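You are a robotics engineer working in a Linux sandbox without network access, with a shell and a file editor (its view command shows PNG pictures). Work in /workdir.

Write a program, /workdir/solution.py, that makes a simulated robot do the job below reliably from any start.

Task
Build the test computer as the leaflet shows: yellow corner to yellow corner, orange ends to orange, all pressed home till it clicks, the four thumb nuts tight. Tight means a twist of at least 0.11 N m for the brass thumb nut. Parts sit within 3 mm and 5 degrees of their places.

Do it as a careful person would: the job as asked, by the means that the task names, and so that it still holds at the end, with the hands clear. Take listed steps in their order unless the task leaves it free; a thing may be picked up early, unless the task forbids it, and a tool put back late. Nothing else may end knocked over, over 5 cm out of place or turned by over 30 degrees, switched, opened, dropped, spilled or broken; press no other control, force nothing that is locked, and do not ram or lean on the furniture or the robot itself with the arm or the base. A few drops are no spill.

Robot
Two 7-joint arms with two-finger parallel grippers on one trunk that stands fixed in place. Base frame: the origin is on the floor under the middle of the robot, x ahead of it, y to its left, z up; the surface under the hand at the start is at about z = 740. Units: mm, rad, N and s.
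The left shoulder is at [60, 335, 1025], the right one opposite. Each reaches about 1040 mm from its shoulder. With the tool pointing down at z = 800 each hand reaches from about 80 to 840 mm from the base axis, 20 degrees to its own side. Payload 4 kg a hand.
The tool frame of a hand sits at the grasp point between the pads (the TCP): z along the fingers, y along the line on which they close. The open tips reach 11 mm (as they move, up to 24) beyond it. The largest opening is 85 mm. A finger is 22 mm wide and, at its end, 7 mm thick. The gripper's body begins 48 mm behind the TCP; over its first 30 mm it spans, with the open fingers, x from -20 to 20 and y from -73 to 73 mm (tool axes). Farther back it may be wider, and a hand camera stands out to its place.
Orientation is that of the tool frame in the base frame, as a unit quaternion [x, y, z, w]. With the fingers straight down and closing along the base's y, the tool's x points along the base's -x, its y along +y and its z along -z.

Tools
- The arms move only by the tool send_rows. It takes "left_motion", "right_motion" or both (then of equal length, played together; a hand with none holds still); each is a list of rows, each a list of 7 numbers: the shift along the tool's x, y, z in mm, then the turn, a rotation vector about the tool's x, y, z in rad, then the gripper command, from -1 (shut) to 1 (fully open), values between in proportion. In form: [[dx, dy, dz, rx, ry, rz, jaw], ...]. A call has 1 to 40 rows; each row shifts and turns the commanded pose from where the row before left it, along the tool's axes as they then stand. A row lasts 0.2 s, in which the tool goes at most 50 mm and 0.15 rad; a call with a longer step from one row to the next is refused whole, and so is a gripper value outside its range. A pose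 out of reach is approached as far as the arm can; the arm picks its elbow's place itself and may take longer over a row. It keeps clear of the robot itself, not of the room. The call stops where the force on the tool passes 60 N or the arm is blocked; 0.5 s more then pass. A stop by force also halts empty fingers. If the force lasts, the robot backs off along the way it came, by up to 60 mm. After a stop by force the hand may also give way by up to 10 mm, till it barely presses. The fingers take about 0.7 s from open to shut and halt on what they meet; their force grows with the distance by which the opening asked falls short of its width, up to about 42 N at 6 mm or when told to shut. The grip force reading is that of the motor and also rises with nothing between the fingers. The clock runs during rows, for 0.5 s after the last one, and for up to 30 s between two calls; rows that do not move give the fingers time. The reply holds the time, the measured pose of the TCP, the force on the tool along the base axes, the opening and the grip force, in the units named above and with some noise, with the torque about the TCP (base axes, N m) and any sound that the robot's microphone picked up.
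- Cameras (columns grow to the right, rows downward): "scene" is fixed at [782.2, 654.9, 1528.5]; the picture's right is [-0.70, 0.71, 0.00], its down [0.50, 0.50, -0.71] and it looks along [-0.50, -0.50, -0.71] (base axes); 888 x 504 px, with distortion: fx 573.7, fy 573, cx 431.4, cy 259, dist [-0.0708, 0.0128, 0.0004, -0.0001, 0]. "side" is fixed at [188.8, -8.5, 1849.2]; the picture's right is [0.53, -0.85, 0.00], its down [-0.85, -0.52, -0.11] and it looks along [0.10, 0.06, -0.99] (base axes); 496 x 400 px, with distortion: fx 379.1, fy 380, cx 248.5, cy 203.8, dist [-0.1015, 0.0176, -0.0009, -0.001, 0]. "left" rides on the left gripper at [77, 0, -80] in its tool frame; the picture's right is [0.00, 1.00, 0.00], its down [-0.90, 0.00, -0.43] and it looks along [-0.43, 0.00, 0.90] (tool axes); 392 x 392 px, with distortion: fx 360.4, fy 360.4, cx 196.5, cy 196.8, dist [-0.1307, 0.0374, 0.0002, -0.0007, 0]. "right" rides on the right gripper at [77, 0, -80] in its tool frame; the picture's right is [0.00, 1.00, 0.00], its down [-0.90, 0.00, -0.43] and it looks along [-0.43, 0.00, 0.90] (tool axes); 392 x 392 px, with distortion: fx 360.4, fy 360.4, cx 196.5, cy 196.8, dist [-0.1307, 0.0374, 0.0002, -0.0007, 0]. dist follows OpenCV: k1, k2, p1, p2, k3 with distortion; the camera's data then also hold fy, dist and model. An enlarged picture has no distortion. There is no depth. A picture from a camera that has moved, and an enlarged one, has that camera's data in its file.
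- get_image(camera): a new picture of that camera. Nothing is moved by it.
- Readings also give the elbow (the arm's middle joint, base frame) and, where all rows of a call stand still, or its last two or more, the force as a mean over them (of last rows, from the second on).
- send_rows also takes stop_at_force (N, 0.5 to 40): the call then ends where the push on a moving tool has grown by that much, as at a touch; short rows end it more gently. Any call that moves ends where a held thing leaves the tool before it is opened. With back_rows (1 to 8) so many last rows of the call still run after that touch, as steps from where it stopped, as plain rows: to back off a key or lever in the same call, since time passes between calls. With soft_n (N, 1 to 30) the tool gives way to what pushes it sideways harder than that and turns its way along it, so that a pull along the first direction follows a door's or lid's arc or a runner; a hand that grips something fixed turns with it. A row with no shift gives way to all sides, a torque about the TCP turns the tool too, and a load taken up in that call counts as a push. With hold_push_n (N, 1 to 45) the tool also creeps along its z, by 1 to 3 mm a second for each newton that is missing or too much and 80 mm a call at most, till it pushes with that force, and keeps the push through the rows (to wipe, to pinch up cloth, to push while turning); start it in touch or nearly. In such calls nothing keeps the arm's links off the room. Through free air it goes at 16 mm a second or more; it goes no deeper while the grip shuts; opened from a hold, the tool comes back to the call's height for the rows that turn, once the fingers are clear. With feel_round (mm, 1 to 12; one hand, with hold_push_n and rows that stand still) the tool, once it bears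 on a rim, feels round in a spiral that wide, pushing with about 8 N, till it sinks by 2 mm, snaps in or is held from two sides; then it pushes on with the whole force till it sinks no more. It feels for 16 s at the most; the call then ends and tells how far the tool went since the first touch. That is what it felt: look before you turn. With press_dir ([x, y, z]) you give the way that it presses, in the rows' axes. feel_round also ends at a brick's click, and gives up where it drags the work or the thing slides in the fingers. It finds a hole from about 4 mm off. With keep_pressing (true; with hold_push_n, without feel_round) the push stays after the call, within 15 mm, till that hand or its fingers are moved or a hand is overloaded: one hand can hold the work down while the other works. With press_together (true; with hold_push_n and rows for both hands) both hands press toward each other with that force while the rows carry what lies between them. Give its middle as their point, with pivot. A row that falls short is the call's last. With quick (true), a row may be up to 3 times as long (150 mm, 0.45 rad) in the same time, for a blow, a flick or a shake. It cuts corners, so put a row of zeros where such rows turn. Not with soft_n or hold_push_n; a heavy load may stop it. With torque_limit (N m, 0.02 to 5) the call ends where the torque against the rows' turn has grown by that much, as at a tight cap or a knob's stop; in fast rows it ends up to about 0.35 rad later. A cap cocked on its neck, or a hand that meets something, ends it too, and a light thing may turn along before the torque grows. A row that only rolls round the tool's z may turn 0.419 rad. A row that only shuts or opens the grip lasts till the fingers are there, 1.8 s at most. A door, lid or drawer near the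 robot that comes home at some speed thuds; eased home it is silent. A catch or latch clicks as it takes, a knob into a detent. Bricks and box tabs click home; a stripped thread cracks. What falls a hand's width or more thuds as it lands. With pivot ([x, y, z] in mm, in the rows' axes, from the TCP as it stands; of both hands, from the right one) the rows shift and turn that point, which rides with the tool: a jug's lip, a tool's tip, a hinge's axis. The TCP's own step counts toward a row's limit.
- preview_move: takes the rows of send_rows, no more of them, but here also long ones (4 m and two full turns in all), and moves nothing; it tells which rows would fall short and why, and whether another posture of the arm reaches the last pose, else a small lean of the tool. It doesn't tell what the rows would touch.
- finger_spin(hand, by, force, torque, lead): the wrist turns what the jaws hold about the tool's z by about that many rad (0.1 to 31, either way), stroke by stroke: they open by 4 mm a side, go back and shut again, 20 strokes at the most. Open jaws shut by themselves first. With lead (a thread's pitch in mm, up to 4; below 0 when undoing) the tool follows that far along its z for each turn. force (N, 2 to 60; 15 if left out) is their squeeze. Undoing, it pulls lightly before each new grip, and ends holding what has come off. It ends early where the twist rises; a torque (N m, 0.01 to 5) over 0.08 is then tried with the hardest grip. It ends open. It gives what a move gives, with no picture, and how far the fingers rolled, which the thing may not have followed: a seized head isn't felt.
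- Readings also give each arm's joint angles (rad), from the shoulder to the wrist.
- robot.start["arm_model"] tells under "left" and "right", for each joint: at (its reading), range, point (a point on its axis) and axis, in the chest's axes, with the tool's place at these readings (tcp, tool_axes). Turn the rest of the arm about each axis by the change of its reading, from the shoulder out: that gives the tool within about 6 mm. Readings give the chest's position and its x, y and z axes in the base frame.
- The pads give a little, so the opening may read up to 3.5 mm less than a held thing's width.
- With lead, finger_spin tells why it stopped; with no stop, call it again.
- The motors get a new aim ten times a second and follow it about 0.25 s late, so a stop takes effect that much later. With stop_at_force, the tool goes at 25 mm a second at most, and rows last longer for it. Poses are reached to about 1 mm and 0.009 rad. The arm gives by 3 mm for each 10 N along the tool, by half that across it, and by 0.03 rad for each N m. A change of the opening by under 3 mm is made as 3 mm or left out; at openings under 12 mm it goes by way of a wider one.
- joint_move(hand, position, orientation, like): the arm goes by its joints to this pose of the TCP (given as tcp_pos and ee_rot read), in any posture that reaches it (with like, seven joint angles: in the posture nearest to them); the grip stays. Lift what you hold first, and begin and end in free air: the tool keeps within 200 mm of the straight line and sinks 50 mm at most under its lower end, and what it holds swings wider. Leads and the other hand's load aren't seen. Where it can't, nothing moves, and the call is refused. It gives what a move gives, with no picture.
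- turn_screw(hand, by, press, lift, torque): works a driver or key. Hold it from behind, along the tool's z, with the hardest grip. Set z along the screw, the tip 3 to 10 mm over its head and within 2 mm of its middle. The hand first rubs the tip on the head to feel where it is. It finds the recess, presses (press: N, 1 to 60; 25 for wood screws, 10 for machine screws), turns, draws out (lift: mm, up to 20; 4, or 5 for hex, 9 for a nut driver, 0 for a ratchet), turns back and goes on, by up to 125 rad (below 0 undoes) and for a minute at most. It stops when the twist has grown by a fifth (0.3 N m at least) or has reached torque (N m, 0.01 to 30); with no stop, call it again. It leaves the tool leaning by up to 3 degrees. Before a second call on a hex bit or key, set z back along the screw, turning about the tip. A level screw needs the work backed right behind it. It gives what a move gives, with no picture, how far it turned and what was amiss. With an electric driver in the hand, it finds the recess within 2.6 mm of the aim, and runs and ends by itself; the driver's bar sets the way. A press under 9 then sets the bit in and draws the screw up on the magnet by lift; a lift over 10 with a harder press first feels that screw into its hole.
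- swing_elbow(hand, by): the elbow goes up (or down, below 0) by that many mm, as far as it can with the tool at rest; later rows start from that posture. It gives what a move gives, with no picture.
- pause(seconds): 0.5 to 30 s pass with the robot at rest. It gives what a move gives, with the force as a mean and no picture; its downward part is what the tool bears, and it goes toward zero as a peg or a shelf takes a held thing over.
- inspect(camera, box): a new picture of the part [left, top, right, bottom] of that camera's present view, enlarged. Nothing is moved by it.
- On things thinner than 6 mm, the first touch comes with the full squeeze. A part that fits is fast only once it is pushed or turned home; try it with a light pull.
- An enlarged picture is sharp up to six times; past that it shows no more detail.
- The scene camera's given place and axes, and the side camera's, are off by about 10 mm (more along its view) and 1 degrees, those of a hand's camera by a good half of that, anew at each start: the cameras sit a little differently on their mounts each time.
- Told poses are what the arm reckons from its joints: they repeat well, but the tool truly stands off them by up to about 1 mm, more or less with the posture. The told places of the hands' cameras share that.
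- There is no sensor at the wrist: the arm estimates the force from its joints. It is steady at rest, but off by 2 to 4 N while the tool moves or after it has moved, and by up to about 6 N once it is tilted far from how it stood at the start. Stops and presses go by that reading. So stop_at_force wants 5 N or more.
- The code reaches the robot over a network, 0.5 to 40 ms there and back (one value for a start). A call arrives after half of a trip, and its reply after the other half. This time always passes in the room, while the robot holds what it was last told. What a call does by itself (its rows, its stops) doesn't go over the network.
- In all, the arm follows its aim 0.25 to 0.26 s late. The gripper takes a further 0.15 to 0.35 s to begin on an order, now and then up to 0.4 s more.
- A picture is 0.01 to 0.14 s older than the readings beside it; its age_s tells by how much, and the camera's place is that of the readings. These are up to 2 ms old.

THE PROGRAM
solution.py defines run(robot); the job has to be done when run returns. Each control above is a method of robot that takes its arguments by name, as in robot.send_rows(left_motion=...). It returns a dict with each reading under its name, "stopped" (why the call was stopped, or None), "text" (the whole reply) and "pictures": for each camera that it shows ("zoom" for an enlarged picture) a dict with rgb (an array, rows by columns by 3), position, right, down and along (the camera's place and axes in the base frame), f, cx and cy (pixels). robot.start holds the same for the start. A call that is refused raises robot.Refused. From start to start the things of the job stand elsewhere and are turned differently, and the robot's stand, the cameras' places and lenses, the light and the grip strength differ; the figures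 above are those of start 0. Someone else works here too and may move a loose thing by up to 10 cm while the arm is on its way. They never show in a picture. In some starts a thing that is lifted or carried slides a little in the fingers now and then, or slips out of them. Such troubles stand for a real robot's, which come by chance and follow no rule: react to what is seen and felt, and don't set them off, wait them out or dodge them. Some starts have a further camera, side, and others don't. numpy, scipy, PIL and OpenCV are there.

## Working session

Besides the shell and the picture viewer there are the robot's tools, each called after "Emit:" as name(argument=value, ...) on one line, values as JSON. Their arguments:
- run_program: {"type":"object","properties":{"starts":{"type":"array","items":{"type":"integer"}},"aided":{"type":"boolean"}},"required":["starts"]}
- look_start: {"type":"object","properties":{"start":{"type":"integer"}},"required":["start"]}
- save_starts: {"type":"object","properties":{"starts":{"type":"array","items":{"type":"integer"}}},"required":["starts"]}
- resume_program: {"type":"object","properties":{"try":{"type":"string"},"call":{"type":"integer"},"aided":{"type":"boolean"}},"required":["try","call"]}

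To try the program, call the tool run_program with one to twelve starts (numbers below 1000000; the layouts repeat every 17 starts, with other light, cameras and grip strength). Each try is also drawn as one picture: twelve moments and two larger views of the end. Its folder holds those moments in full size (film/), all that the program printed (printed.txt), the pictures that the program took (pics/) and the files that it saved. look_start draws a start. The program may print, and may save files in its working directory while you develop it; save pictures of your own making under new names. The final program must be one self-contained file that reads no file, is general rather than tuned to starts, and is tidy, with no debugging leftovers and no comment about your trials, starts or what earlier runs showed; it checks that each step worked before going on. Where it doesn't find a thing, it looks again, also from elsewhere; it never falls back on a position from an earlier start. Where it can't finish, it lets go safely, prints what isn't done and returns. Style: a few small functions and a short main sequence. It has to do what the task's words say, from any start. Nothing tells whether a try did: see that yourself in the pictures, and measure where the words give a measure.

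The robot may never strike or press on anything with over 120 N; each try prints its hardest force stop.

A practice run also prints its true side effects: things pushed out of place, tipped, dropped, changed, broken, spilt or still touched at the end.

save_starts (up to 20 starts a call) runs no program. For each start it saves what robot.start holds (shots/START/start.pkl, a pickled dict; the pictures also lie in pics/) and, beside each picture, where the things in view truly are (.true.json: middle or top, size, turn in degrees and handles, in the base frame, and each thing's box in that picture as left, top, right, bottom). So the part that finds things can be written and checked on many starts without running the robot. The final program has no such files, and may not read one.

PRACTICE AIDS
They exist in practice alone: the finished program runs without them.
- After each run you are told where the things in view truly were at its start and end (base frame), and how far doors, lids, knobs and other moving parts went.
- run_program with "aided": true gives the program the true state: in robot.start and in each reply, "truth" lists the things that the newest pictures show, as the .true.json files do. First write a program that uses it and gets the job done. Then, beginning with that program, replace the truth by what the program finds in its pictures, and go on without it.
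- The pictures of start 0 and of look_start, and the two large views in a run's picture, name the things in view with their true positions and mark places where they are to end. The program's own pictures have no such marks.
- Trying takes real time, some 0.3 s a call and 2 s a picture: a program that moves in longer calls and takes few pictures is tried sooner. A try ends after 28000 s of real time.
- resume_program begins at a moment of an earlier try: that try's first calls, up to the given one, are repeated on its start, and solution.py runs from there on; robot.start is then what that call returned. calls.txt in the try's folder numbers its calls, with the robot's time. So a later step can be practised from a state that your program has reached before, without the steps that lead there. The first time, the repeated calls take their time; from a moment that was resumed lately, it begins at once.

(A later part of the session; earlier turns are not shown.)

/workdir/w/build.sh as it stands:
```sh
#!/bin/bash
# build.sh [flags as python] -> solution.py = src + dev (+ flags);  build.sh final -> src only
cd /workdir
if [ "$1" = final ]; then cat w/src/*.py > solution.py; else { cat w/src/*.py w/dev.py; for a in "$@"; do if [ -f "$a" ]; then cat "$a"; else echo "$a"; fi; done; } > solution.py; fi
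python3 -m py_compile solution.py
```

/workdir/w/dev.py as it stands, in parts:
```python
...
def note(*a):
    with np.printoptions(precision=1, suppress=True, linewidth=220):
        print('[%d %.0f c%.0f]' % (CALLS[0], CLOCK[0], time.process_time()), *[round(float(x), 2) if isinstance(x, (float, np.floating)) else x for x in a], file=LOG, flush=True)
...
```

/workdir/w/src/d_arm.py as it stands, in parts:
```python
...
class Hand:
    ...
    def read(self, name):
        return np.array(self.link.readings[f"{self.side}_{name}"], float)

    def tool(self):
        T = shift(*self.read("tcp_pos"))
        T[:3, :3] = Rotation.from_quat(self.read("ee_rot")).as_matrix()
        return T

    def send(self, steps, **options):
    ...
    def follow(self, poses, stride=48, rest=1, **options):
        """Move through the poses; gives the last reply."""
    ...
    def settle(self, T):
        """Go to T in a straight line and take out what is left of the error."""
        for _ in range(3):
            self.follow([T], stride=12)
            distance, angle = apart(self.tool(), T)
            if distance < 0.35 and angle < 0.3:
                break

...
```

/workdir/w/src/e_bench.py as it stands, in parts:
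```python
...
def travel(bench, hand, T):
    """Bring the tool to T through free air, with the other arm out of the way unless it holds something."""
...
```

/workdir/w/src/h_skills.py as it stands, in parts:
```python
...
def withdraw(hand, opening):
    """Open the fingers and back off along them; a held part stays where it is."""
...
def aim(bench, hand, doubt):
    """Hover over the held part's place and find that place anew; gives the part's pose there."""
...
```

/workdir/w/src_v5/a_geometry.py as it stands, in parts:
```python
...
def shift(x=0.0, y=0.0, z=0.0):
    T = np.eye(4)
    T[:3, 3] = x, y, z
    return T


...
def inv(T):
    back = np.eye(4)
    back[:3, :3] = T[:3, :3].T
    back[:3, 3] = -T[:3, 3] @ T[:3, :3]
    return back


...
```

```bash
cd /workdir; cat w/src/a_geometry.py w/src/c_vision.py
```

```text
import collections
import contextlib
import functools
import itertools
import re

import cv2
import numpy as np
from scipy.spatial.transform import Rotation


class Trouble(Exception):
    """A step did not come out as it should."""


# ---------------------------------------------------------------- poses (4 x 4 matrices, mm)

def shift(x=0.0, y=0.0, z=0.0):
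    T = np.eye(4)
    T[:3, 3] = x, y, z
    return T


def twist(v):
    """The pose with shift v[:3] and rotation vector v[3:]."""
    T = shift(*v[:3])
    T[:3, :3] = cv2.Rodrigues(np.array(v[3:6], float))[0]
    return T


def untwist(T):
    return np.r_[T[:3, 3], Rotation.from_matrix(T[:3, :3]).as_rotvec()]


def turn(axis, degrees):
    return twist(np.radians(degrees) * np.eye(6)[3 + "xyz".index(axis)])


def inv(T):
    back = np.eye(4)
    back[:3, :3] = T[:3, :3].T
    back[:3, 3] = -T[:3, 3] @ T[:3, :3]
    return back


def carry(T, points):
    return np.asarray(points, float) @ T[:3, :3].T + T[:3, 3]


def apart(A, B):
    """Distance (mm) and angle (degrees) between two poses."""
    v = untwist(inv(A) @ B)
    return np.linalg.norm(v[:3]), np.degrees(np.linalg.norm(v[3:]))


def unit(v):
    return v / np.maximum(np.linalg.norm(v, axis=-1, keepdims=True), 1e-9)


def slant(T):
    """Degrees between a tool's or camera's z and straight down."""
    return np.degrees(np.arccos(np.clip(-T[2, 2], -1, 1)))


SAME, DOWN = np.eye(4), turn("y", 180)


# ---------------------------------------------------------------- solids made of boxes and upright rods

def box(x, y, z):
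    """A box; each extent is a (from, to) pair, or a width centred on zero."""
    lo, hi = np.array([e if isinstance(e, tuple) else (-e / 2, e / 2) for e in (x, y, z)], float).T
    return np.r_[(lo + hi) / 2, np.abs(hi - lo) / 2, 0]


def block(x, y, dx, dy, z):
    return box((x - dx / 2, x + dx / 2), (y - dy / 2, y + dy / 2), z)


def rod(x, y, diameter, z):
    return np.r_[block(x, y, diameter, diameter, z)[:6], 1]


CORNERS = np.array(list(itertools.product((-1, 1), repeat=3)), float)


class Solid:
    """Pieces fill space and may be listed under their colour, where flat ones are only paint; marks only add edges."""

    def __init__(self, pieces=(), marks=(), spacing=1.0, **painted):
        self.pieces = np.array([piece for piece in itertools.chain(pieces, *painted.values()) if piece[3:6].all()])
        self.drawn, self.spacing, self.painted = np.array([*self.pieces, *marks]), spacing, painted
        self.corners = (self.pieces[:, None, :3] + CORNERS * self.pieces[:, None, 3:6]).reshape(-1, 3)
        self.middle = (self.corners.min(0) + self.corners.max(0)) / 2
        self.radius = np.linalg.norm(self.corners - self.middle, axis=1).max()

    def edges(self):
        """Rows of piece number, place in the piece (-1..1), direction, and side for a rod's flank."""
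        rows = []
        for k, piece in enumerate(self.drawn):
            half = piece[3:6]
            ends = [(-1, 1) if h else (1,) for h in half]
            if piece[6]:
                rim = np.pi * self.spread(np.pi * half[0])
                rows += [(k, np.cos(a), np.sin(a), z, -np.sin(a), np.cos(a), 0, 0) for z in ends[2] for a in rim]
                rows += [(k, 0, 0, z, 0, 0, 1, side) for side in (-1, 1) for z in self.spread(half[2])]
                continue
            for axis in range(3):
                places = itertools.product(*[self.spread(half[i]) if i == axis else ends[i] for i in range(3)])
                rows += [(k, *place, *np.eye(3)[axis], 0) for place in places]
        return np.array(rows)

    def patches(self):
        """Points spread over the painted faces, as many for each colour, and the names of their colours."""
        chance, points = np.random.default_rng(0), []
        for pieces in map(np.array, self.painted.values()):
            areas = (pieces[:, [4, 5, 3]] * pieces[:, [5, 3, 4]]).ravel()
            for face in chance.choice(len(areas), 150, p=areas / areas.sum()):
                piece, place = pieces[face // 3], chance.uniform(-0.75, 0.75, 3)
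                if piece[6] and face % 3 < 2:
                    place[:2] = unit(place[:2])
                else:
                    place[face % 3] = np.sign(place[face % 3])
                points.append(piece[:3] + piece[3:6] * place)
        return np.reshape(points, (-1, 3)), np.repeat(list(self.painted), 150)

    def paint(self, colour):
        return self.patches[0][self.patches[1] == colour]

    def spread(self, half):
        n = round(2 * half / self.spacing)
        return (np.arange(n) + 0.5) * 2 / max(n, 1) - 1

    def edge_points(self, rows, eye):
        """Where these edge rows lie as seen from the eye, or from each of several eyes."""
        piece = self.drawn[rows[:, 0].astype(int)]
        way = eye[..., None, :2] - piece[:, :2]
        flank = np.arccos(np.minimum(1, piece[:, 3] / (np.linalg.norm(way, axis=-1) + 1e-6)))
        a = np.arctan2(way[..., 1], way[..., 0]) + rows[:, 7] * flank
        return piece[:, :3] + piece[:, 3:6] * (rows[:, 1:4] + np.stack([np.cos(a), np.sin(a), 0 * a], -1) * np.abs(rows[:, 7:]))

    def hides(self, points, eye, grow=-0.03):
        """Which points have a piece between them and the eye."""
        points, way = (np.moveaxis(a, -1, 0).astype(np.float32) for a in (points, eye - points + 1e-5))
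        hidden = np.zeros(points.shape[1:], bool)
        for piece in self.pieces.astype(np.float32):
            start, half = [p - c for p, c in zip(points, piece)], piece[3:6] + np.float32(grow)
            spans = [(-s / w, h / np.abs(w)) for s, w, h in zip(start, way, half)]
            if piece[6]:
                a = way[0] ** 2 + way[1] ** 2
                square = half[0] ** 2 * a - (start[0] * way[1] - start[1] * way[0]) ** 2
                spans[:2] = [(-(start[0] * way[0] + start[1] * way[1]) / a, np.sign(square) * np.sqrt(np.abs(square)) / a)]
            enter = functools.reduce(np.maximum, [mid - reach for mid, reach in spans], 0)
            hidden |= enter < functools.reduce(np.minimum, [mid + reach for mid, reach in spans], 1)
        return hidden

    def at(self, T):
        """The pieces as rows of middle, half sizes and axes, in the frame that T leads to."""
        return np.c_[carry(T, self.pieces[:, :3]), self.pieces[:, 3:6], np.tile(T[:3, :3].T.ravel(), (len(self.pieces), 1))]


def gaps(first, second, moves=np.zeros((1, 3))):
    """The least gap, up to 40 mm, between two sets of boxes, for each shift of the first set (separating axes)."""
    between = second[None, :, :3] - first[:, None, :3] - moves.mean(0)
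    moves = moves - moves.mean(0)
    size = np.linalg.norm(first[:, 3:6], axis=1)[:, None] + np.linalg.norm(second[:, 3:6], axis=1)
    i, j = np.nonzero(np.linalg.norm(between, axis=2) - size < 40 + np.abs(moves).max())
    A, B = first[i, 6:].reshape(-1, 3, 3), second[j, 6:].reshape(-1, 3, 3)
    axes = unit(np.concatenate([A, B, np.cross(A[:, :, None], B[:, None] + 1e-5).reshape(-1, 9, 3)], axis=1))
    spans = np.abs(axes @ A.transpose(0, 2, 1)) @ first[i, 3:6, None] + np.abs(axes @ B.transpose(0, 2, 1)) @ second[j, 3:6, None]
    along, sway = axes @ between[i, j, :, None], np.abs(axes) @ np.abs(moves).max(0)[:, None]
    near = (np.abs(along) - spans - sway).max(axis=(1, 2), initial=-np.inf) <= (np.abs(along) - spans + sway).max(axis=1).min(initial=40)
    return (np.abs(along[near] - axes[near] @ moves.T) - spans[near]).max(axis=1).min(axis=0, initial=40)


# ---------------------------------------------------------------- pictures

# Ranges of hue, saturation and brightness against the picture as a whole.
COLOURS = {"red": ((-14, 9), (0.58, 1), (0.15, 9)), "orange": ((8, 32), (0.45, 1), (0.15, 9)), "gold": ((32, 66), (0.3, 1), (0.15, 9)),
           "green": ((100, 180), (0.25, 1), (0.1, 9)), "blue": ((208, 250), (0.5, 1), (0.05, 9)), "teal": ((170, 230), (0.13, 0.5), (0.35, 9)),
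           "pink": ((-35, 14), (0.2, 0.6), (0.4, 9)), "black": ((-60, 300), (0, 0.4), (0, 0.45)), "pale": ((-60, 300), (0, 0.17), (0.4, 9)),
           "grey": ((-60, 300), (0, 0.17), (0, 9))}


def cast(rgb):
    """A camera's colour cast, from the greyer half of a picture."""
    tints = (rgb / (rgb.mean(axis=2, keepdims=True) + 1e-3))[(rgb.min(axis=2) > 20) & (rgb.max(axis=2) < 250)]
    spread = np.ptp(tints, axis=1)
    return np.median(tints[spread <= np.median(spread)], axis=0)


class View:
    """An enlarged picture with the true pose of its camera."""

    def __init__(self, picture, pose, white, screens=()):
        self.rgb, self.pose, self.screens, self.masks = (picture["rgb"] / white).astype(np.float32), pose, list(screens), {}
        self.f, self.centre = picture["f"], np.array([picture["cx"], picture["cy"]]) - 0.5
        self.size = np.array(self.rgb.shape[1::-1])
        self.smooth = cv2.GaussianBlur(self.rgb, (0, 0), 0.9)
        self.slopes = [cv2.Sobel(22 * np.sqrt(self.smooth + 4), -1, *d, scale=1 / 8) for d in ((1, 0), (0, 1))]

    def mask(self, colour):
        if not self.masks:
            hue, saturation, value = cv2.split(cv2.cvtColor(self.smooth, cv2.COLOR_RGB2HSV))
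            channels = (hue + 60) % 360 - 60, saturation, value / np.percentile(value, 70)
            self.masks = {name: np.all([(low <= c) & (c <= high) for c, (low, high) in zip(channels, ranges)], axis=0) for name, ranges in COLOURS.items()}
        return self.masks[colour]

    def project(self, points):
        c = carry(inv(self.pose), points)
        return self.centre + self.f * c[..., :2] / np.maximum(c[..., 2:], 1.0)

    def inside(self, pixels, rim=3):
        return np.all((pixels > rim) & (pixels < self.size - 1 - rim), axis=-1)

    def on_level(self, pixels, z):
        """Where the rays through these pixels meet the height z."""
        flat = (np.asarray(pixels) - self.centre) / self.f
        ray = np.concatenate([flat, flat[..., :1] * 0 + 1], axis=-1) @ self.pose[:3, :3].T
        return self.pose[:3, 3] + ray * (z - self.pose[2, 3]) / ray[..., 2:]

    def shows(self, points, grow=0.15):
        """Which points are in the picture and not behind one of the known things."""
        shown = self.inside(self.project(points))
        for solid, T in self.screens:
            back = inv(T)
            shown[shown] = ~solid.hides(carry(back, points[shown]), carry(back, self.pose[:3, 3]), grow)
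        return shown

    def visible_edges(self, solid, T):
        eye = carry(inv(T), self.pose[:3, 3])
        points = solid.edge_points(solid.edges, eye)
        shown = self.shows(carry(T, points))
        shown[shown] = ~solid.hides(points[shown], eye)
        return solid.edges[shown]

    def trace(self, solid, T, rows):
        """The points of these edge rows, their pixels and their normals in the picture."""
        points = carry(T, solid.edge_points(rows, carry(inv(T), self.pose[:3, 3])))
        pixels = self.project(points)
        along = unit(self.project(points + 0.1 * rows[:, 4:7] @ T[:3, :3].T) - pixels)
        return points, pixels, along[:, ::-1] * (1, -1)

    def contrast(self, pixels, normals):
        """The slope of colour across the given normals, less that along the edges."""
        gx, gy = (sample(s, pixels) for s in self.slopes)
        nx, ny = normals[..., :1], normals[..., 1:]
        across, along = (np.sqrt(((gx * a + gy * b) ** 2).sum(-1)) for a, b in ((nx, ny), (ny, -nx)))
        return np.maximum(across - along, 0)

    def nearest_edges(self, pixels, normals, reach):
        """Per pixel, how far along its normal the likeliest edge lies, and how distinct that is."""
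        steps = np.arange(-int(reach) - 2, int(reach) + 3, dtype=np.float32)
        c = self.contrast(pixels[:, None] + steps[:, None] * normals[:, None], normals[:, None])
        before, here, after = c[:, :-2], c[:, 1:-1], c[:, 2:]
        distinct = here / (here + FAINT) * ((here >= before) & (here > after))
        best = (distinct * np.exp(-(steps[1:-1] / reach) ** 2)).argmax(1)
        before, here, after, distinct = (a[np.arange(len(c)), best] for a in (before, here, after, distinct))
        return steps[1:-1][best] + np.clip((after - before) / (4 * here - 2 * before - 2 * after + 1e-6), -1, 1), distinct


FAINT = 4.0


def sample(image, pixels):
    grid = np.asarray(pixels, np.float32).reshape(len(pixels), -1, 2)
    return cv2.remap(image, grid, None, cv2.INTER_LINEAR).reshape(*pixels.shape[:-1], *image.shape[2:])


def fit(solid, T, views, reach, loose=(20, 20, 20, 30, 30, 30), slack=0.02, rounds=12, axes=SAME):
    """Pull the pose T until the solid's edges lie on those in the views; give it with the share of edges met.

    Edges are first sought within reach mm. The pose may leave T by about loose (mm and degrees, along the
    given axes), and each camera may be about slack mm beside its place.
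    """
    first, offsets = T @ shift(*solid.middle), np.zeros((len(views), 2))
    root = np.kron(np.eye(2), axes[:3, :3].T @ T[:3, :3]) / np.r_[loose[:3], np.radians(loose[3:])][:, None]
    stiff = np.eye(6 + offsets.size) / slack ** 2
    stiff[:6, :6] = root.T @ root
    met = np.zeros(2)
    for count, left in enumerate(np.linspace(1, 0, rounds)):
        if count % 4 == 0:
            edges = [view.visible_edges(solid, T) for view in views]
        centre = T @ shift(*solid.middle)
        H, g = stiff, -stiff @ np.r_[untwist(inv(first) @ centre), offsets.ravel()]
        met = np.zeros(2)
        for k, view in enumerate(views):
            if len(edges[k]) < 5:
                continue
            points, pixels, normals = view.trace(solid, T, edges[k])
            ray = carry(inv(view.pose), points)
            scale = view.f / ray[:, 2].mean()
            window = 1.5 * max(reach * scale / 1.5, 1) ** left
            miss, distinct = view.nearest_edges(pixels + offsets[k] * scale, normals, window)
            pull = np.c_[normals, -(normals * ray[:, :2]).sum(1) / ray[:, 2]] * view.f / ray[:, 2:]
            pull = pull @ view.pose[:3, :3].T @ T[:3, :3]
            J = np.zeros((len(points), len(g)))
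            J[:, :6] = np.c_[pull, np.cross(carry(inv(centre), points), pull)]
            J[:, 6 + 2 * k:8 + 2 * k] = normals * scale
            weight = distinct ** 2 / (1 + (2 * miss / window) ** 2) / (window ** 2 * 4)
            H, g = H + J.T @ (J * weight[:, None]), g + J.T @ (weight * miss)
            met += (distinct * np.exp(-(miss / max(1.5, 0.15 * scale)) ** 2)).sum(), len(points)
        step = np.linalg.solve(H, g)
        T, offsets = centre @ twist(step) @ shift(*-solid.middle), offsets + step[6:].reshape(-1, 2)
    return T, met[0] / max(met[1], 30)


def colouring(solid, T, views, cue=None):
    """A factor of about 1 or less for how well the solid's colours show in the views; the cue must be in sight."""
    points, names = solid.patches
    counts = {name: np.array([3.0 * (name != cue), 3]) for name in solid.painted}
    for view in views:
        shown = view.shows(carry(T, points)) & ~solid.hides(points, carry(inv(T), view.pose[:3, 3]))
        x, y = view.project(carry(T, points[shown])).round().astype(int).T
        for name, count in counts.items():
            met = view.mask(name)[y, x][names[shown] == name]
            count += met.sum(), len(met)
    shares = {name: met / seen for name, (met, seen) in counts.items()}
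    return (0.35 + 0.8 * np.mean(list(shares.values()))) * min(0.3 + 2 * shares.get(cue, 1), 1)


def evidence(view, colours, size):
    """Maps, at size pixels a cell, of what speaks for an edge in each of eight directions and for each colour."""
    kernel, maps = np.ones((int(size) // 2 * 2 + 1,) * 2, np.uint8), []
    for a in np.arange(8) * np.pi / 8:
        across, along = (np.linalg.norm(view.slopes[0] * np.cos(b) + view.slopes[1] * np.sin(b), axis=2) for b in (a, a + np.pi / 2))
        strength = np.maximum(across - 1.5 * along, 0).astype(np.float32)
        spread = cv2.GaussianBlur(cv2.dilate(strength / (strength + 2 * FAINT), kernel), (0, 0), size / 2.5)
        maps.append(spread - 0.6 * cv2.blur(spread, (int(5 * size),) * 2) - 0.1)
    for mask in map(view.mask, colours):
        reward = min(-np.log(mask.mean() + 1e-3) / 3, 1)
        maps.append(PAINT * (cv2.blur(mask.astype(np.float32), kernel.shape) * (reward + 0.5) - 0.5))
    return np.array([cv2.resize(100 * m, None, fx=1 / size, fy=1 / size, interpolation=cv2.INTER_AREA) for m in maps], np.int8)


PAINT = 0.7


def match_table(view, solid, poses, size, span):
    """For each pose, the evidence for it when it is shifted by up to span cells in the picture."""
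    pad, few = 2 * span + 1, len(poses) > 99
    maps = np.pad(evidence(view, solid.painted, size), ((0, 0), (pad, pad), (pad, pad)))
    windows = np.lib.stride_tricks.sliding_window_view(maps, (pad, pad), axis=(1, 2))
    rows = solid.edges[np.random.default_rng(0).permutation(len(solid.edges))[:240 if few else 2000]]
    patches = solid.patches[0][::4 if few else 1]
    paints = 8 + np.arange(len(solid.patches[0]))[::4 if few else 1] // 150
    table = []
    for batch in np.array_split(poses, len(poses) // 200 + 1):
        R, t = batch[:, :3, :3], batch[:, None, :3, 3]
        eyes = (view.pose[:3, 3] - t) @ R
        points = np.concatenate([solid.edge_points(rows, eyes[:, 0]), np.tile(patches, (len(batch), 1, 1))], axis=1)
        shown = ~solid.hides(points, eyes)
        points = points @ R.transpose(0, 2, 1) + t
        shown[shown] = view.shows(points[shown])
        pixels = view.project(points)
        along = view.project(points[:, :len(rows)] + 0.1 * rows[:, 4:7] @ R.transpose(0, 2, 1)) - pixels[:, :len(rows)]
        kinds = np.c_[np.round(np.arctan2(along[..., 0], -along[..., 1]) * 8 / np.pi).astype(int) % 8, np.tile(paints, (len(batch), 1))]
        x, y = np.moveaxis(((pixels + 0.5) / size).astype(int) + span + 1, -1, 0)
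        table += [windows[kinds[i, k], y[i, k], x[i, k]].sum(0, np.float32) for i, k in enumerate(shown)]
    return np.array(table)


def search(solid, poses, views, reach, cell, best=1, axes=SAME):
    """The poses, shifted by up to reach (mm along each of the axes), that match the views best."""
    poses = np.array(poses)
    moves = np.array(list(itertools.product(*[cell * np.arange(-(r // cell), r // cell + 1) for r in reach]))) @ axes[:3, :3].T
    middle, scores = np.mean([carry(T, solid.middle) for T in poses], axis=0), 0
    for view in views:
        size = cell * view.f / carry(inv(view.pose), middle)[2]
        cells = np.round((view.project(middle + moves) - view.project(middle)) / size).astype(int)
        span = np.abs(cells).max()
        scores += match_table(view, solid, poses, size, span)[:, cells[:, 1] + span, cells[:, 0] + span]
    return [shift(*moves[scores[i].argmax()]) @ poses[i] for i in np.argsort(-scores.max(1))[:best]]


@functools.cache
def attitudes(rolls):
    """Turns that point z everywhere, each rolled about z through so many degrees."""
    tilts = np.degrees(np.arccos(np.linspace(1, -1, 170)))
    return np.array([turn("z", 137.5 * k) @ turn("y", tilt) @ turn("z", roll) for k, tilt in enumerate(tilts) for roll in range(0, rolls, 15)])


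WOBBLES = np.array([twist((0, 0, 0, *v)) for v in itertools.product(np.radians(np.arange(-24, 25, 8)), repeat=3)])


def recognise(part, views, clue, likelihood):
    """The pose, however it is turned, in which the part lies with the clue's colour on the clue's ray; with its score."""
    def unlike(T, others, degrees):
        return all(apart(T, other @ turn("z", angle))[1] > degrees for other in others for angle in part.turns)

    solid, fits, tried, turns = part.solid, [], [], attitudes(360 // len(part.turns))
    cell, anchor = solid.radius / 9, solid.paint(clue.colour).mean(0)
    heights = -((solid.corners - anchor) @ turns[:, 2, :3].T).min(0)
    poses = np.array([shift(*clue.spot + clue.rise * height) @ R for R, height in zip(turns, heights)]) @ shift(*-anchor)
    for reach, step, distinct in [(6 + 4 * cell, cell, 22)] + [(3 * cell, cell / 2, 7)] * 6:
        guesses = []
        for T in search(solid, poses, views, (reach, reach, min(reach, 12 + step)), step, 60):
            if len(guesses) < 8 and unlike(T, guesses, distinct):
                guesses.append(T)
        for T in guesses:
            T, score = fit(solid, T, views, 1.5 * step, slack=0.6)
            fits.append((T, score * colouring(solid, T, views, clue.colour) * likelihood(part, T)))
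        fits.sort(key=lambda found: -found[1])
        fresh = [T for T, _ in fits if unlike(T, tried, 14)]
        if not fresh or tried and not 0.2 < fits[0][1] < 0.6:
            break
        tried.append(fresh[0])
        poses = fresh[0] @ shift(*solid.middle) @ WOBBLES @ shift(*-solid.middle)
    return fits[0]
```

```bash
cd /workdir; cat w/rw.sh; for s in 29; do sed -n '/before 15/,$p' runs/026_start$s/log.txt | cut -c1-260 | head -70; done
```

```text
#!/bin/bash
# rw.sh [grep-pattern] : compact raw log of newest run
n=$(ls /workdir/runs | tail -1)
grep -E "${1:-.}" /workdir/runs/${2:-$n}/raw.txt | sed -E 's/q \[[^]]*\]//; s/(left|right) joints allow[^]]*\]//; s/the commanded pose now.*got//; s/the force on the tool changed by as much as was asked;/FORCE/; s/send_rows //' | cut -c1-${W:-260}
[777 1194 c173] CHECKPOINT before 15 video card call 777 MB 244
[780 1199 c173]   watch
[780 1199 c174]   plan video card [ 148.7 -274.1  -27. ] tilt 0 ready slant 0 right cost 3.1 w 17 open 31/31 slant at goal 0
[783 1204 c174]   refit grasp CARD moved [-0.5  0.3  0. ] [-0.5 -0.2  0. ] score 0.7
[788 1211 c174]   grasped video card width 18.1 of 17.1
[793 1217 c174]   refit check_hold CARD moved [ 0.   0.1 -0. ] [ 0.6 -0.1 -0.1] score 0.61
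[794 1217 c174]   refit aim BOARD moved [0.  0.5 0. ] [-0. -0.  0.] score 0.59
[799 1224 c174]     feel place 11 True short by [ 0.8 -0.6 15. ] F [0.2 0.4 2. ]
[800 1241 c174]     feel_round [628.4, -362.2, 854.0] [-4.2, -2.5, 6.3] right joints allow a turn about the tool's z of: [2.094, -5.236] the right tool went since the first touch: [0.3, 0.2, -0.7]
[801 1242 c174]   TROUBLE place the video card stays 6.4 mm off its seat
[804 1244 c175]   refit check_hold CARD moved [ 0.   0.1 -0. ] [-0.2 -0.2 -0.1] score 0.62
[816 1266 c176]   side check 3 views 0.61 [ 0.2  0.2 -0.5] [-0.4 -0.2 -0.3]
[822 1278 c176]   refit check_hold CARD moved [-0.2  0.  -0. ] [0. 0. 0.] score 0.62
[823 1278 c176]   refit aim BOARD moved [-0.4  0.7  0. ] [-0. -0.  0.] score 0.56
[828 1285 c176]     feel place 11 True short by [-0.1 -0.9 15.7] F [ 1.6 -0.5  2.6]
[829 1302 c176]     feel_round [627.7, -361.2, 854.5] [-0.6, -5.6, 8.5] right joints allow a turn about the tool's z of: [2.094, -5.236] the right tool went since the first touch: [0.3, 0.3, -0.4]
[830 1303 c176]   TROUBLE place the video card stays 7.5 mm off its seat
[832 1309 c176]     feel set_down 7 False short by [0.4 0.5 1.8] F [-1.5 -0.3  5.6]
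[832 1309 c176]   release video card [ 149.3 -273.5  -26.2] tilt 1 F [-1.5 -0.3  5.6] w 17.8
[835 1314 c176]   watch
[845 1331 c176]   survey examine got 2 of 3
[845 1331 c183]   recognise video card black 1577 [ 156. -277.] 2 views 0.57 L 1 [ 149.4 -273.3  -26.8] tilt 0 mid [ 705.6 -630.9  789.8]
[845 1331 c184]   plan video card [ 149.4 -273.3  -26.8] tilt 0 ready slant 0 right cost 3.0 w 17 open 31/31 slant at goal 0
[848 1342 c184]   refit grasp CARD moved [-0.2  0.1  0. ] [-0.7 -0.2  0.4] score 0.69
[853 1350 c184]   grasped video card width 18.1 of 17.1
[858 1356 c184]   refit check_hold CARD moved [ 0.3 -0.  -0. ] [-0.1  0.5  0.1] score 0.58
[859 1356 c184]   refit aim BOARD moved [-0.3  0.5  0. ] [-0. -0. -0.] score 0.53
[864 1362 c184]     feel place 11 True short by [ 0.7 -0.5 15.1] F [ 0.7 -0.4  2.3]
[865 1379 c184]     feel_round [628.7, -361.0, 854.0] [-4.2, -3.5, 6.4] right joints allow a turn about the tool's z of: [5.236, -2.094] the right tool went since the first touch: [0.6, 0.3, -0.4]
[866 1381 c184]   TROUBLE place the video card stays 6.7 mm off its seat
[869 1382 c184]   refit check_hold CARD moved [-0. -0. -0.] [-0.3  0.  -0.1] score 0.59
[880 1402 c186]   side check 3 views 0.61 [-1.3 -0.2 -0.8] [ 0.7  0.5 -0.3]
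[886 1414 c186]   refit check_hold CARD moved [ 0.9 -0.  -0. ] [-0.2  0.8  0.4] score 0.54
[887 1414 c186]   refit aim BOARD moved [-0.1  0.5  0. ] [-0. -0. -0.] score 0.53
[892 1420 c186]     feel place 11 True short by [ 0.  -0.1 15.9] F [-0.7 -1.   2.1]
[893 1438 c186]     feel_round [628.5, -360.2, 854.5] [-1.9, -2.8, 7.3] right joints allow a turn about the tool's z of: [5.236, -2.094] the right tool went since the first touch: [0.7, 0.2, -0.4]
[894 1439 c186]   TROUBLE place the video card stays 7.6 mm off its seat
[896 1445 c186]     feel set_down 7 False short by [-0.4 -0.4  2.1] F [ 0.3 -1.1  2.1]
[896 1445 c186]   release video card [ 149.3 -273.4  -25.7] tilt 0 F [ 0.3 -1.1  2.1] w 17.8
[899 1449 c186]   watch
[940 1498 c187]   survey examine got 2 of 3
[940 1498 c190]   recognise video card blue 5423 [ 179. -286.] 2 views 0.63 L 1 [ 149.8 -273.7  -26.8] tilt 0 mid [ 705.9 -631.5  789.6]
[940 1498 c191]   plan video card [ 149.8 -273.7  -26.8] tilt 0 ready slant 10 right cost 3.9 w 17 open 31/31 slant at goal 10
[944 1506 c191]   refit grasp CARD moved [-0.2  0.3  0. ] [-0.4 -0.2  0.2] score 0.66
[949 1514 c191]   grasped video card width 17.8 of 17.1
[954 1520 c191]   refit check_hold CARD moved [-0.7 -0.1 -0. ] [-0.4  0.1  0.4] score 0.58
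[955 1520 c191]   refit aim BOARD moved [-0.3  0.2  0. ] [-0.  -0.  -0.1] score 0.53
[960 1527 c191]     feel place 11 True short by [ 0.8 -0.1 15.5] F [ 0.6 -0.5  1.2]
[961 1544 c191]     feel_round [628.4, -357.5, 856.9] [-0.6, -2.0, 5.7] right joints allow a turn about the tool's z of: [5.236, -2.094] the right tool went since the first touch: [0.2, -0.1, -0.7]
[962 1545 c191]   TROUBLE place the video card stays 6.6 mm off its seat
[965 1547 c191]   refit check_hold CARD moved [ 0.6  0.  -0. ] [-0.1  1.   0.2] score 0.6
[977 1568 c193]   side check 3 views 0.6 [-0.4 -0.1 -0. ] [ 0.3  0.3 -0.3]
[983 1580 c193]   refit check_hold CARD moved [ 0.3  0.  -0. ] [-0.1 -0.   0.1] score 0.59
[984 1580 c193]   refit aim BOARD moved [-0.3  0.1  0. ] [-0.   0.  -0.1] score 0.53
[987 1585 c193]     feel place 11 True short by [ 0.7 -0.2 15.1] F [ 1.  -0.6  0.2]
[988 1602 c193]     feel_round [628.1, -358.0, 857.0] [3.2, 0.7, 5.2] right joints allow a turn about the tool's z of: [5.236, -2.094] the right tool went since the first touch: [-0.2, -0.4, -0.4]
[989 1603 c193]   TROUBLE place the video card stays 6.7 mm off its seat
[991 1610 c193]     feel set_down 7 False short by [-0.3  0.   1.6] F [-1.9 -2.8  1. ]
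[991 1610 c193]   release video card [ 149.6 -273.2  -26.1] tilt 1 F [-1.9 -2.8  1. ] w 17.8
[994 1613 c193]   watch
[1035 1664 c195]   survey examine got 2 of 3
[1035 1664 c198]   recognise video card blue 5460 [ 178. -285.] 2 views 0.63 L 1 [ 149.8 -273.3  -27. ] tilt 0 mid [ 705.9 -631.1  789.5]
[1035 1664 c198]   plan video card [ 149.8 -273.3  -27. ] tilt 0 ready slant 10 right cost 4.1 w 17 open 31/31 slant at goal 10
[1040 1678 c198]   refit grasp CARD moved [-0.7 -0.2  0. ] [-0.2 -0.3  0.1] score 0.68
[1045 1685 c198]   grasped video card width 18.1 of 17.1
[1050 1692 c199]   refit check_hold CARD moved [-0.2 -0.1 -0. ] [0.  0.  0.2] score 0.62
[1051 1692 c199]   refit aim BOARD moved [-0.3  0.4  0. ] [-0. -0. -0.] score 0.53
[1056 1698 c199]     feel place 11 True short by [ 0.4 -0.7 15.2] F [-0.7 -0.4  1.3]
[1057 1715 c199]     feel_round [627.8, -359.0, 857.2] [-2.4, -1.6, 6.3] right joints allow a turn about the tool's z of: [2.094, -5.236] the right tool went since the first touch: [0.4, 0.3, -0.6]
[1058 1716 c199]   TROUBLE place the video card stays 6.8 mm off its seat
```

```bash
cd /workdir; W=330 w/rw.sh '^\[(79[5-9]|80[01]|82[6-9]|86[2-5]) ' 026_start29; echo; sed -n '/before 15/,$p' runs/026_start32/log.txt | grep -E 'feel|TROUBLE|heard|placed' | cut -c1-230 | head -40;  echo; sed -n '/before 15/,$p' runs/025_start27/log.txt | cut -c1-260 | head -30
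```

```text
[795 1218.3] r 2  [628.0, -361.7, 870.0] F [1.5, -1.2, 0.9] M [0.21, 0.2, -0.07] w 18.1 45.3  
[796 1219.2] r 2  [627.5, -361.8, 859.9] F [0.3, -2.7, 0.6] M [0.34, 0.11, -0.01] w 18.1 45.0  
[797 1220.1] r 2  [627.8, -361.0, 858.6] F [-1.3, -2.5, -1.7] M [0.36, -0.12, -0.01] w 17.8 44.5  
[798 1221.0] r 2  [628.2, -362.0, 859.2] F [-0.9, -0.9, -0.9] M [0.18, -0.15, 0.09] w 17.8 44.9  
[799 1223.5] r 17 {'stop_at_force': 11} [628.6, -362.2, 854.6] F [0.2, 0.4, 2.0] M [0.01, -0.03, 0.16] w 17.8 44.9   stopped in row 10 (right hand): FORCE 
[800 1240.6] r 2 {'hold_push_n': 30, 'feel_round': 2.5, 'press_dir': [np.float64(0.00706196348555344), np.float64(-0.007071952118489159), np.float64(0.9999500568353213)]} [628.4, -362.2, 854.0] F [-4.2, -2.5, 6.3] M [0.33, 0.28, 0.17] w 17.8 45.3   the right tool went since the first touch: [0.3, 0.2, -0.7]
[801 1241.9] r 4  [629.4, -360.2, 871.5] F [0.5, -2.0, -0.1] M [0.28, 0.16, -0.04] w 17.8 44.8  
[826 1281.0] r 2  [627.8, -361.3, 858.2] F [-0.9, -0.6, -0.5] M [0.18, -0.13, 0.04] w 17.8 45.0  
[827 1281.9] r 2  [627.8, -361.2, 858.4] F [-0.9, -0.7, -0.3] M [0.17, -0.12, 0.05] w 17.8 44.7  
[828 1284.7] r 17 {'stop_at_force': 11} [627.3, -362.2, 854.7] F [1.6, -0.5, 2.6] M [0.06, 0.15, -0.02] w 17.8 44.5   stopped in row 11 (right hand): FORCE 
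[829 1301.8] r 2 {'hold_push_n': 30, 'feel_round': 2.5, 'press_dir': [np.float64(0.005651653193463741), np.float64(0.0028308209880304426), np.float64(0.999980022434806)]} [627.7, -361.2, 854.5] F [-0.6, -5.6, 8.5] M [0.35, 0.22, 0.36] w 18.1 45.0   the right tool went since the first touch: [0.3, 0.3, -0.4]
[862 1358.7] r 2  [627.3, -361.4, 859.1] F [0.2, 0.5, -0.5] M [0.02, 0.09, 0.07] w 17.8 45.0  
[863 1359.6] r 2  [627.2, -361.5, 858.6] F [-0.4, -1.1, 1.1] M [0.24, 0.04, -0.04] w 17.8 45.4  
[864 1362.4] r 17 {'stop_at_force': 11} [627.9, -362.2, 854.4] F [0.7, -0.4, 2.3] M [0.12, 0.02, -0.03] w 17.8 44.6   stopped in row 11 (right hand): FORCE 
[865 1379.3] r 2 {'hold_push_n': 30, 'feel_round': 2.5, 'press_dir': [np.float64(-0.0014164235106296785), np.float64(-0.0014124223142719676), np.float64(0.9999979994018212)]} [628.7, -361.0, 854.0] F [-4.2, -3.5, 6.4] M [0.24, 0.32, 0.29] w 17.8 45.3   the right tool went since the first touch: [0.6, 0.3, -0.4]

[1683 2503 c352]     feel place 11 True short by [ 0.7  0.2 15.7] F [-1.5  0.8  2.2]
[1684 2520 c352]     feel_round [478.5, -62.1, 855.7] [-4.1, -1.2, 7.3] right joints allow a turn about the tool's z of: [4.887, -2.967] the right tool went since the first touch: [0.3, 0.4, -1.0]
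[1685 2522 c352]   TROUBLE place the video card stays 6.9 mm off its seat
[1703 2541 c353]     feel place 11 True short by [ 0.2  0.9 16.3] F [-1.3 -0.3 -0.5]
[1704 2558 c353]     feel_round [478.5, -61.3, 855.5] [-3.2, -3.6, 4.3] right joints allow a turn about the tool's z of: [4.887, -2.967] the right tool went since the first touch: [0.6, 0.6, -0.5]
[1705 2560 c353]   TROUBLE place the video card stays 7.8 mm off its seat
[1707 2566 c353]     feel set_down 7 False short by [0.2 0.4 3.3] F [-1.2  0.3  5.8]
[1781 2685 c381]     feel place 11 True short by [-0.2 -0.2 15.3] F [-1.2  0.3  1.2]
[1782 2702 c381]     feel_round [477.8, -65.6, 853.2] [-0.1, 4.3, 4.3] right joints allow a turn about the tool's z of: [5.061, -2.967] the right tool went since the first touch: [0.0, -0.3, -1.2]
[1783 2703 c381]   TROUBLE place the video card stays 6.0 mm off its seat
[1800 2720 c382]     feel place 11 True short by [ 0.   0.3 15.3] F [ 0.   0.5 -0.8]
[1801 2737 c382]     feel_round [477.6, -65.1, 853.5] [-1.2, 1.1, 3.3] right joints allow a turn about the tool's z of: [5.061, -2.967] the right tool went since the first touch: [0.3, 0.4, -0.9]
[1802 2739 c382]   TROUBLE place the video card stays 6.5 mm off its seat
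[1804 2745 c382]     feel set_down 7 False short by [ 0.1 -0.   1. ] F [-0.7  0.4  1.2]
[1878 2867 c410]     feel place 11 True short by [ 0.5 -0.4 16.1] F [ 0.3 -1.  -4. ]
[1879 2884 c410]     feel_round [478.3, -62.2, 855.3] [-3.6, 0.5, 4.6] right joints allow a turn about the tool's z of: [1.745, -6.109] the right tool went since the first touch: [0.4, 0.4, -1.2]
[1880 2885 c410]   TROUBLE place the video card stays 7.0 mm off its seat
[1897 2903 c411]     feel place 11 True short by [ 0.2  0.8 15. ] F [ 0.   0.8 -0.3]
[1898 2911 c411]     heard snap
[1898 2911 c411]     feel_round [477.4, -62.8, 851.4] [-1.1, -1.1, -1.7] right joints allow a turn about the tool's z of: [1.745, -6.109] the right tool went since the first touch: [-0.6, -1.1, -5.2] heard: snap stopped in row 2 (
[1901 2915 c411]   placed, clicked True
[1922 2948 c415]     feel place 7 True short by [-0.5  0.5  7.7] F [2.4 1.4 1.9]
[1925 2952 c415]   placed, clicked True

[1293 2056 c229] CHECKPOINT before 15 video card call 1293 MB 270
[1293 2056 c229]   plan video card [ 149.8 -274.3  -27.4] tilt 2 ready slant 2 right cost 2.9 w 17 open 31/31 slant at goal 0
[1297 2061 c230]   refit grasp CARD moved [-0.3 -0.1  0. ] [ 0.2  0.5 -0. ] score 0.56
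[1302 2069 c230]   grasped video card width 18.0 of 17.1
[1307 2075 c230]   refit check_hold CARD moved [ 0.6  0.3 -0. ] [-0.3  0.7  0.2] score 0.51
[1308 2075 c230]   refit aim BOARD moved [0.4 1.2 0. ] [ 0.  -0.   0.1] score 0.37
[1313 2081 c230]     feel place 7 True short by [ 0.2  0.  17. ] F [-1.1 -0.3  0.4]
[1314 2086 c230]     heard snap
[1314 2086 c230]     feel_round [479.8, -14.8, 848.2] [-1.8, 0.0, -1.5] right joints allow a turn about the tool's z of: [1.571, -6.109] the right tool went since the first touch: [0.9, -3.5, -8.4] heard: snap stops so far: 1, the hardest at 60 N stopped in ro
[1314 2086 c230]   release video card [ 72.3 -14.6   4.2] tilt 2 F [-1.8  0.  -1.5] w 17.6
[1317 2090 c230]   placed, clicked True
[1318 2091 c230] CHECKPOINT before 16 thumb nut call 1318 MB 270
[1318 2091 c232]   plan thumb nut [-151.1  373.1  -27. ] tilt 1 ready slant 10 right cost 4.9 w 16 open 30/30 slant at goal 10
[1319 2094 c232]   TROUBLE travel the other arm is in the way
[1332 2110 c233]   recognise thumb nut gold 221 [-152.  376.] 3 views 0.63 [-151.   373.1  -27.3] tilt 1 mid [247.  390.2 757.6]
[1332 2110 c235]   plan thumb nut [-151.   373.1  -27.3] tilt 1 ready slant 10 right cost 4.9 w 16 open 30/30 slant at goal 10
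[1337 2124 c235]   refit grasp NUT moved [ 0.7 -0.5 -0. ] [0.1 0.7 0. ] score 0.68
[1342 2131 c235]   grasped thumb nut width 16.0 of 16.0
[1347 2138 c235]   refit check_hold NUT moved [-0.4  0.1  0. ] [-0.2  0.1 -0. ] score 0.55
[1348 2138 c235]   refit aim STUD moved [ 0.1 -0.7 -0. ] [-0. -0.  0.] score 0.48
[1351 2143 c235]     feel place 7 True short by [ 0.2 -0.5  7.3] F [-0.6 -0.6  1.2]
[1351 2143 c235]   release thumb nut [  81.8 -117.7   84.7] tilt 0 F [-0.6 -0.6  1.2] w 16.0
[1354 2147 c235]   placed, clicked False
[1356 2152 c235] END MB 270
```

```bash
cd /workdir; cat > w/x_probe.py <<'EOF'
_place = place
def place(bench, hand, doubt):
    part = hand.part
    if not part.presses: return _place(bench, hand, doubt)
    clicks, goal = bench.link.clicks, aim(bench, hand, doubt)
    T = goal @ inv(hand.held)
    travel(bench, hand, shift(z=part.travel + 14) @ T)
    def rep(label):
        note('   P', label, 'at', np.round(goal[:3, :3].T @ (hand.tool() - T)[:3, 3], 1), 'F', np.round(hand.read('ft_force') @ goal[:3, :3], 1), 'M', np.round(hand.read('torque') @ goal[:3, :3] * 100), bench.link.clicks - clicks)
    def push(n): hand.send([np.zeros(6)] * 3, hold_push_n=n, press_dir=[float(v) for v in -hand.tool()[2, :3]])
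    for axis, off in [(0, o) for o in (-2.4, 2.4, -1.6, 1.6, -0.8, 0.8)] + [(1, o) for o in (-2.4, 2.4, -1.6, 1.6, -0.8, 0.8, 0)]:
        if bench.link.clicks != clicks: break
        P = shift(*goal[:3, axis] * off) @ T
        hand.settle(shift(z=part.travel + 2.5) @ P)
        push(8); rep('%s %+.1f' % ('xy'[axis], off))
        if bench.link.clicks == clicks and off: hand.follow([shift(z=part.travel + 3 - (hand.tool() - T)[2, 3]) @ hand.tool()], stride=6)
    for n in (12, 16, 20, 24, 28, 32):
        if bench.link.clicks != clicks: break
        push(n); rep('push %d' % n)
    withdraw(hand, hand.move.release)
    part.pose = goal
    return bench.link.clicks != clicks
EOF
w/build.sh 'SKIP_TIGHT=True' 'ONLY=(0,7,8,9,10,11,15)' w/x_probe.py
```

```text
(no output)
```

Emit:
run_program(starts=[34,37])

```text
start 34: the program ran to its end; ended at 641 s after 424 calls; force stops 0; side effects: none; picture: runs/027_start34/film.png
truly, at the start (base frame, mm): green mainboard middle [458.0, 385.0, 782.0], turned -90.0 degrees; processor middle [340.0, -90.0, 767.0], turned -90.0 degrees; brass thumb nut middle [396.0, 513.0, 758.0], turned -24.0 degrees; brass thumb nut middle [254.0, 494.0, 758.0], turned 117.0 degrees; brass thumb nut middle [313.0, 381.0, 758.0], turned -80.0 degrees; brass thumb nut middle [263.0, 126.0, 758.0], turned 103.0 degrees; socket frame middle [336.0, -172.0, 764.0], turned -90.0 degrees; chipset heat sink middle [290.0, -301.0, 757.0], turned -140.0 degrees; wireless module middle [249.0, 21.0, 755.0], turned -122.0 degrees; security module middle [270.0, -145.0, 769.0], turned -90.0 degrees; beeper module middle [338.0, -299.0, 757.0], turned 58.0 degrees; boot stick middle [270.0, -255.0, 778.0], turned -90.0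 degrees; white memory module middle [443.0, -236.0, 769.0], turned -90.0 degrees; white memory module middle [443.0, -284.0, 769.0], turned -90.0 degrees; tower cooler middle [453.0, -95.0, 808.0], turned -90.0 degrees; cooler fan middle [596.0, -192.0, 781.0], turned 178.0 degrees
truly, at the end (base frame, mm): green mainboard middle [398.0, 117.0, 794.0], turned -90.0 degrees; processor middle [340.0, -90.0, 767.0], turned -90.0 degrees; brass thumb nut middle [396.0, 513.0, 758.0], turned -24.0 degrees; brass thumb nut middle [254.0, 494.0, 758.0], turned 117.0 degrees; brass thumb nut middle [313.0, 381.0, 758.0], turned -80.0 degrees; brass thumb nut middle [263.0, 126.0, 758.0], turned 103.0 degrees; socket frame middle [336.0, -172.0, 764.0], turned -90.0 degrees; chipset heat sink middle [290.0, -301.0, 757.0], turned -140.0 degrees; wireless module middle [249.0, 21.0, 755.0], turned -122.0 degrees; security module middle [270.0, -145.0, 769.0], turned -90.0 degrees; beeper module middle [338.0, -299.0, 757.0], turned 58.0 degrees; boot stick middle [270.0, -255.0, 778.0], turned -90.0 degrees; white memory module middle [443.0, -236.0, 769.0], turned -90.0 degrees; white memory module middle [443.0, -284.0, 769.0], turned -90.0 degrees; tower cooler middle [453.0, -95.0, 808.0], turned -90.0 degrees; cooler fan middle [596.0, -192.0, 781.0], turned 178.0 degrees
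Attempt 1: the other arm is in the way.
Attempt 2: the other arm is in the way.
Attempt 3: the other arm is in the way.
Attempt 4: the other arm is in the way.
Attempt 5: the other arm is in the way.
Attempt 6: the other arm is in the way.
Attempt 7: the other arm is in the way.
Attempt 8: the other arm is in the way.
Attempt 9: the other arm is in the way.
Attempt 10: the other arm is in the way.
Stopped: the wireless module could not be mounted. Not mounted: thumb nut, thumb nut, thumb nut, processor, socket frame, chipset heat sink, wireless module, security module, beeper module, boot stick, memory module, memory module, tower cooler, cooler fan, video card, thumb nut.

start 37: the program ran to its end; ended at 2937 s after 2105 calls; force stops 1, the hardest at 61 N; side effects: none; picture: runs/027_start37/film.png
truly, at the start (base frame, mm): green mainboard middle [458.0, 385.0, 782.0], turned -90.0 degrees; processor middle [340.0, -90.0, 767.0], turned -90.0 degrees; brass thumb nut middle [328.0, 348.0, 758.0], turned 90.0 degrees; brass thumb nut middle [240.0, 451.0, 758.0], turned -89.0 degrees; brass thumb nut middle [306.0, 400.0, 758.0], turned -73.0 degrees; brass thumb nut middle [217.0, 65.0, 748.0], turned 93.0 degrees; socket frame middle [336.0, -172.0, 764.0], turned -90.0 degrees; chipset heat sink middle [338.0, -308.0, 755.0], turned -76.0 degrees; wireless module middle [229.0, -233.0, 751.0], turned 1.0 degrees; security module middle [270.0, -145.0, 769.0], turned -90.0 degrees; beeper module middle [262.0, -179.0, 757.0], turned -97.0 degrees; boot stick middle [270.0, -255.0, 778.0], turned -90.0 degrees; white memory module middle [443.0, -236.0, 769.0], turned -90.0 degrees; white memory module middle [443.0, -284.0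, 769.0], turned -90.0 degrees; tower cooler middle [453.0, -95.0, 808.0], turned -90.0 degrees; cooler fan middle [453.0, -178.0, 792.0], turned -90.0 degrees
truly, at the end (base frame, mm): green mainboard middle [436.0, 129.0, 796.0], turned -79.0 degrees; processor middle [340.0, -90.0, 767.0], turned -90.0 degrees; brass thumb nut middle [328.0, 348.0, 758.0], turned 90.0 degrees; brass thumb nut middle [240.0, 451.0, 758.0], turned -89.0 degrees; brass thumb nut middle [306.0, 400.0, 758.0], turned -73.0 degrees; brass thumb nut middle [217.0, 65.0, 748.0], turned 93.0 degrees; socket frame middle [336.0, -172.0, 764.0], turned -90.0 degrees; chipset heat sink middle [337.0, -311.0, 754.0], turned -71.0 degrees; wireless module middle [487.0, 76.0, 789.0], turned 102.0 degrees; security module middle [487.0, 114.0, 792.0], turned -79.0 degrees; beeper module middle [504.0, 210.0, 801.0], turned 101.0 degrees; boot stick middle [350.0, 131.0, 807.0], turned -79.0 degrees; white memory module middle [419.0, 189.0, 807.0], turned -79.0 degrees; white memory module middle [443.0, -284.0, 769.0], turned -90.0 degrees; tower cooler middle [453.0, -95.0, 808.0], turned -90.0 degrees; cooler fan middle [453.0, -178.0, 792.0], turned -90.0 degrees
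Attempt 1: the wireless module was not found.
Attempt 2: the wireless module was not found.
Attempt 3: the wireless module was not found.
Attempt 1: the video card did not click.
Attempt 2: the video card did not click.
Attempt 3: the video card did not click.
Attempt 4: the video card is not where it was.
Attempt 5: the left arm did not arrive.
Attempt 6: the fingers missed the video card.
Attempt 7: the fingers missed the video card.
Attempt 8: the fingers missed the video card.
Attempt 9: the fingers missed the video card.
Attempt 10: the fingers missed the video card.
Stopped: the video card could not be mounted. Not mounted: thumb nut, thumb nut, thumb nut, processor, socket frame, chipset heat sink, memory module, tower cooler, cooler fan, video card, thumb nut.
```

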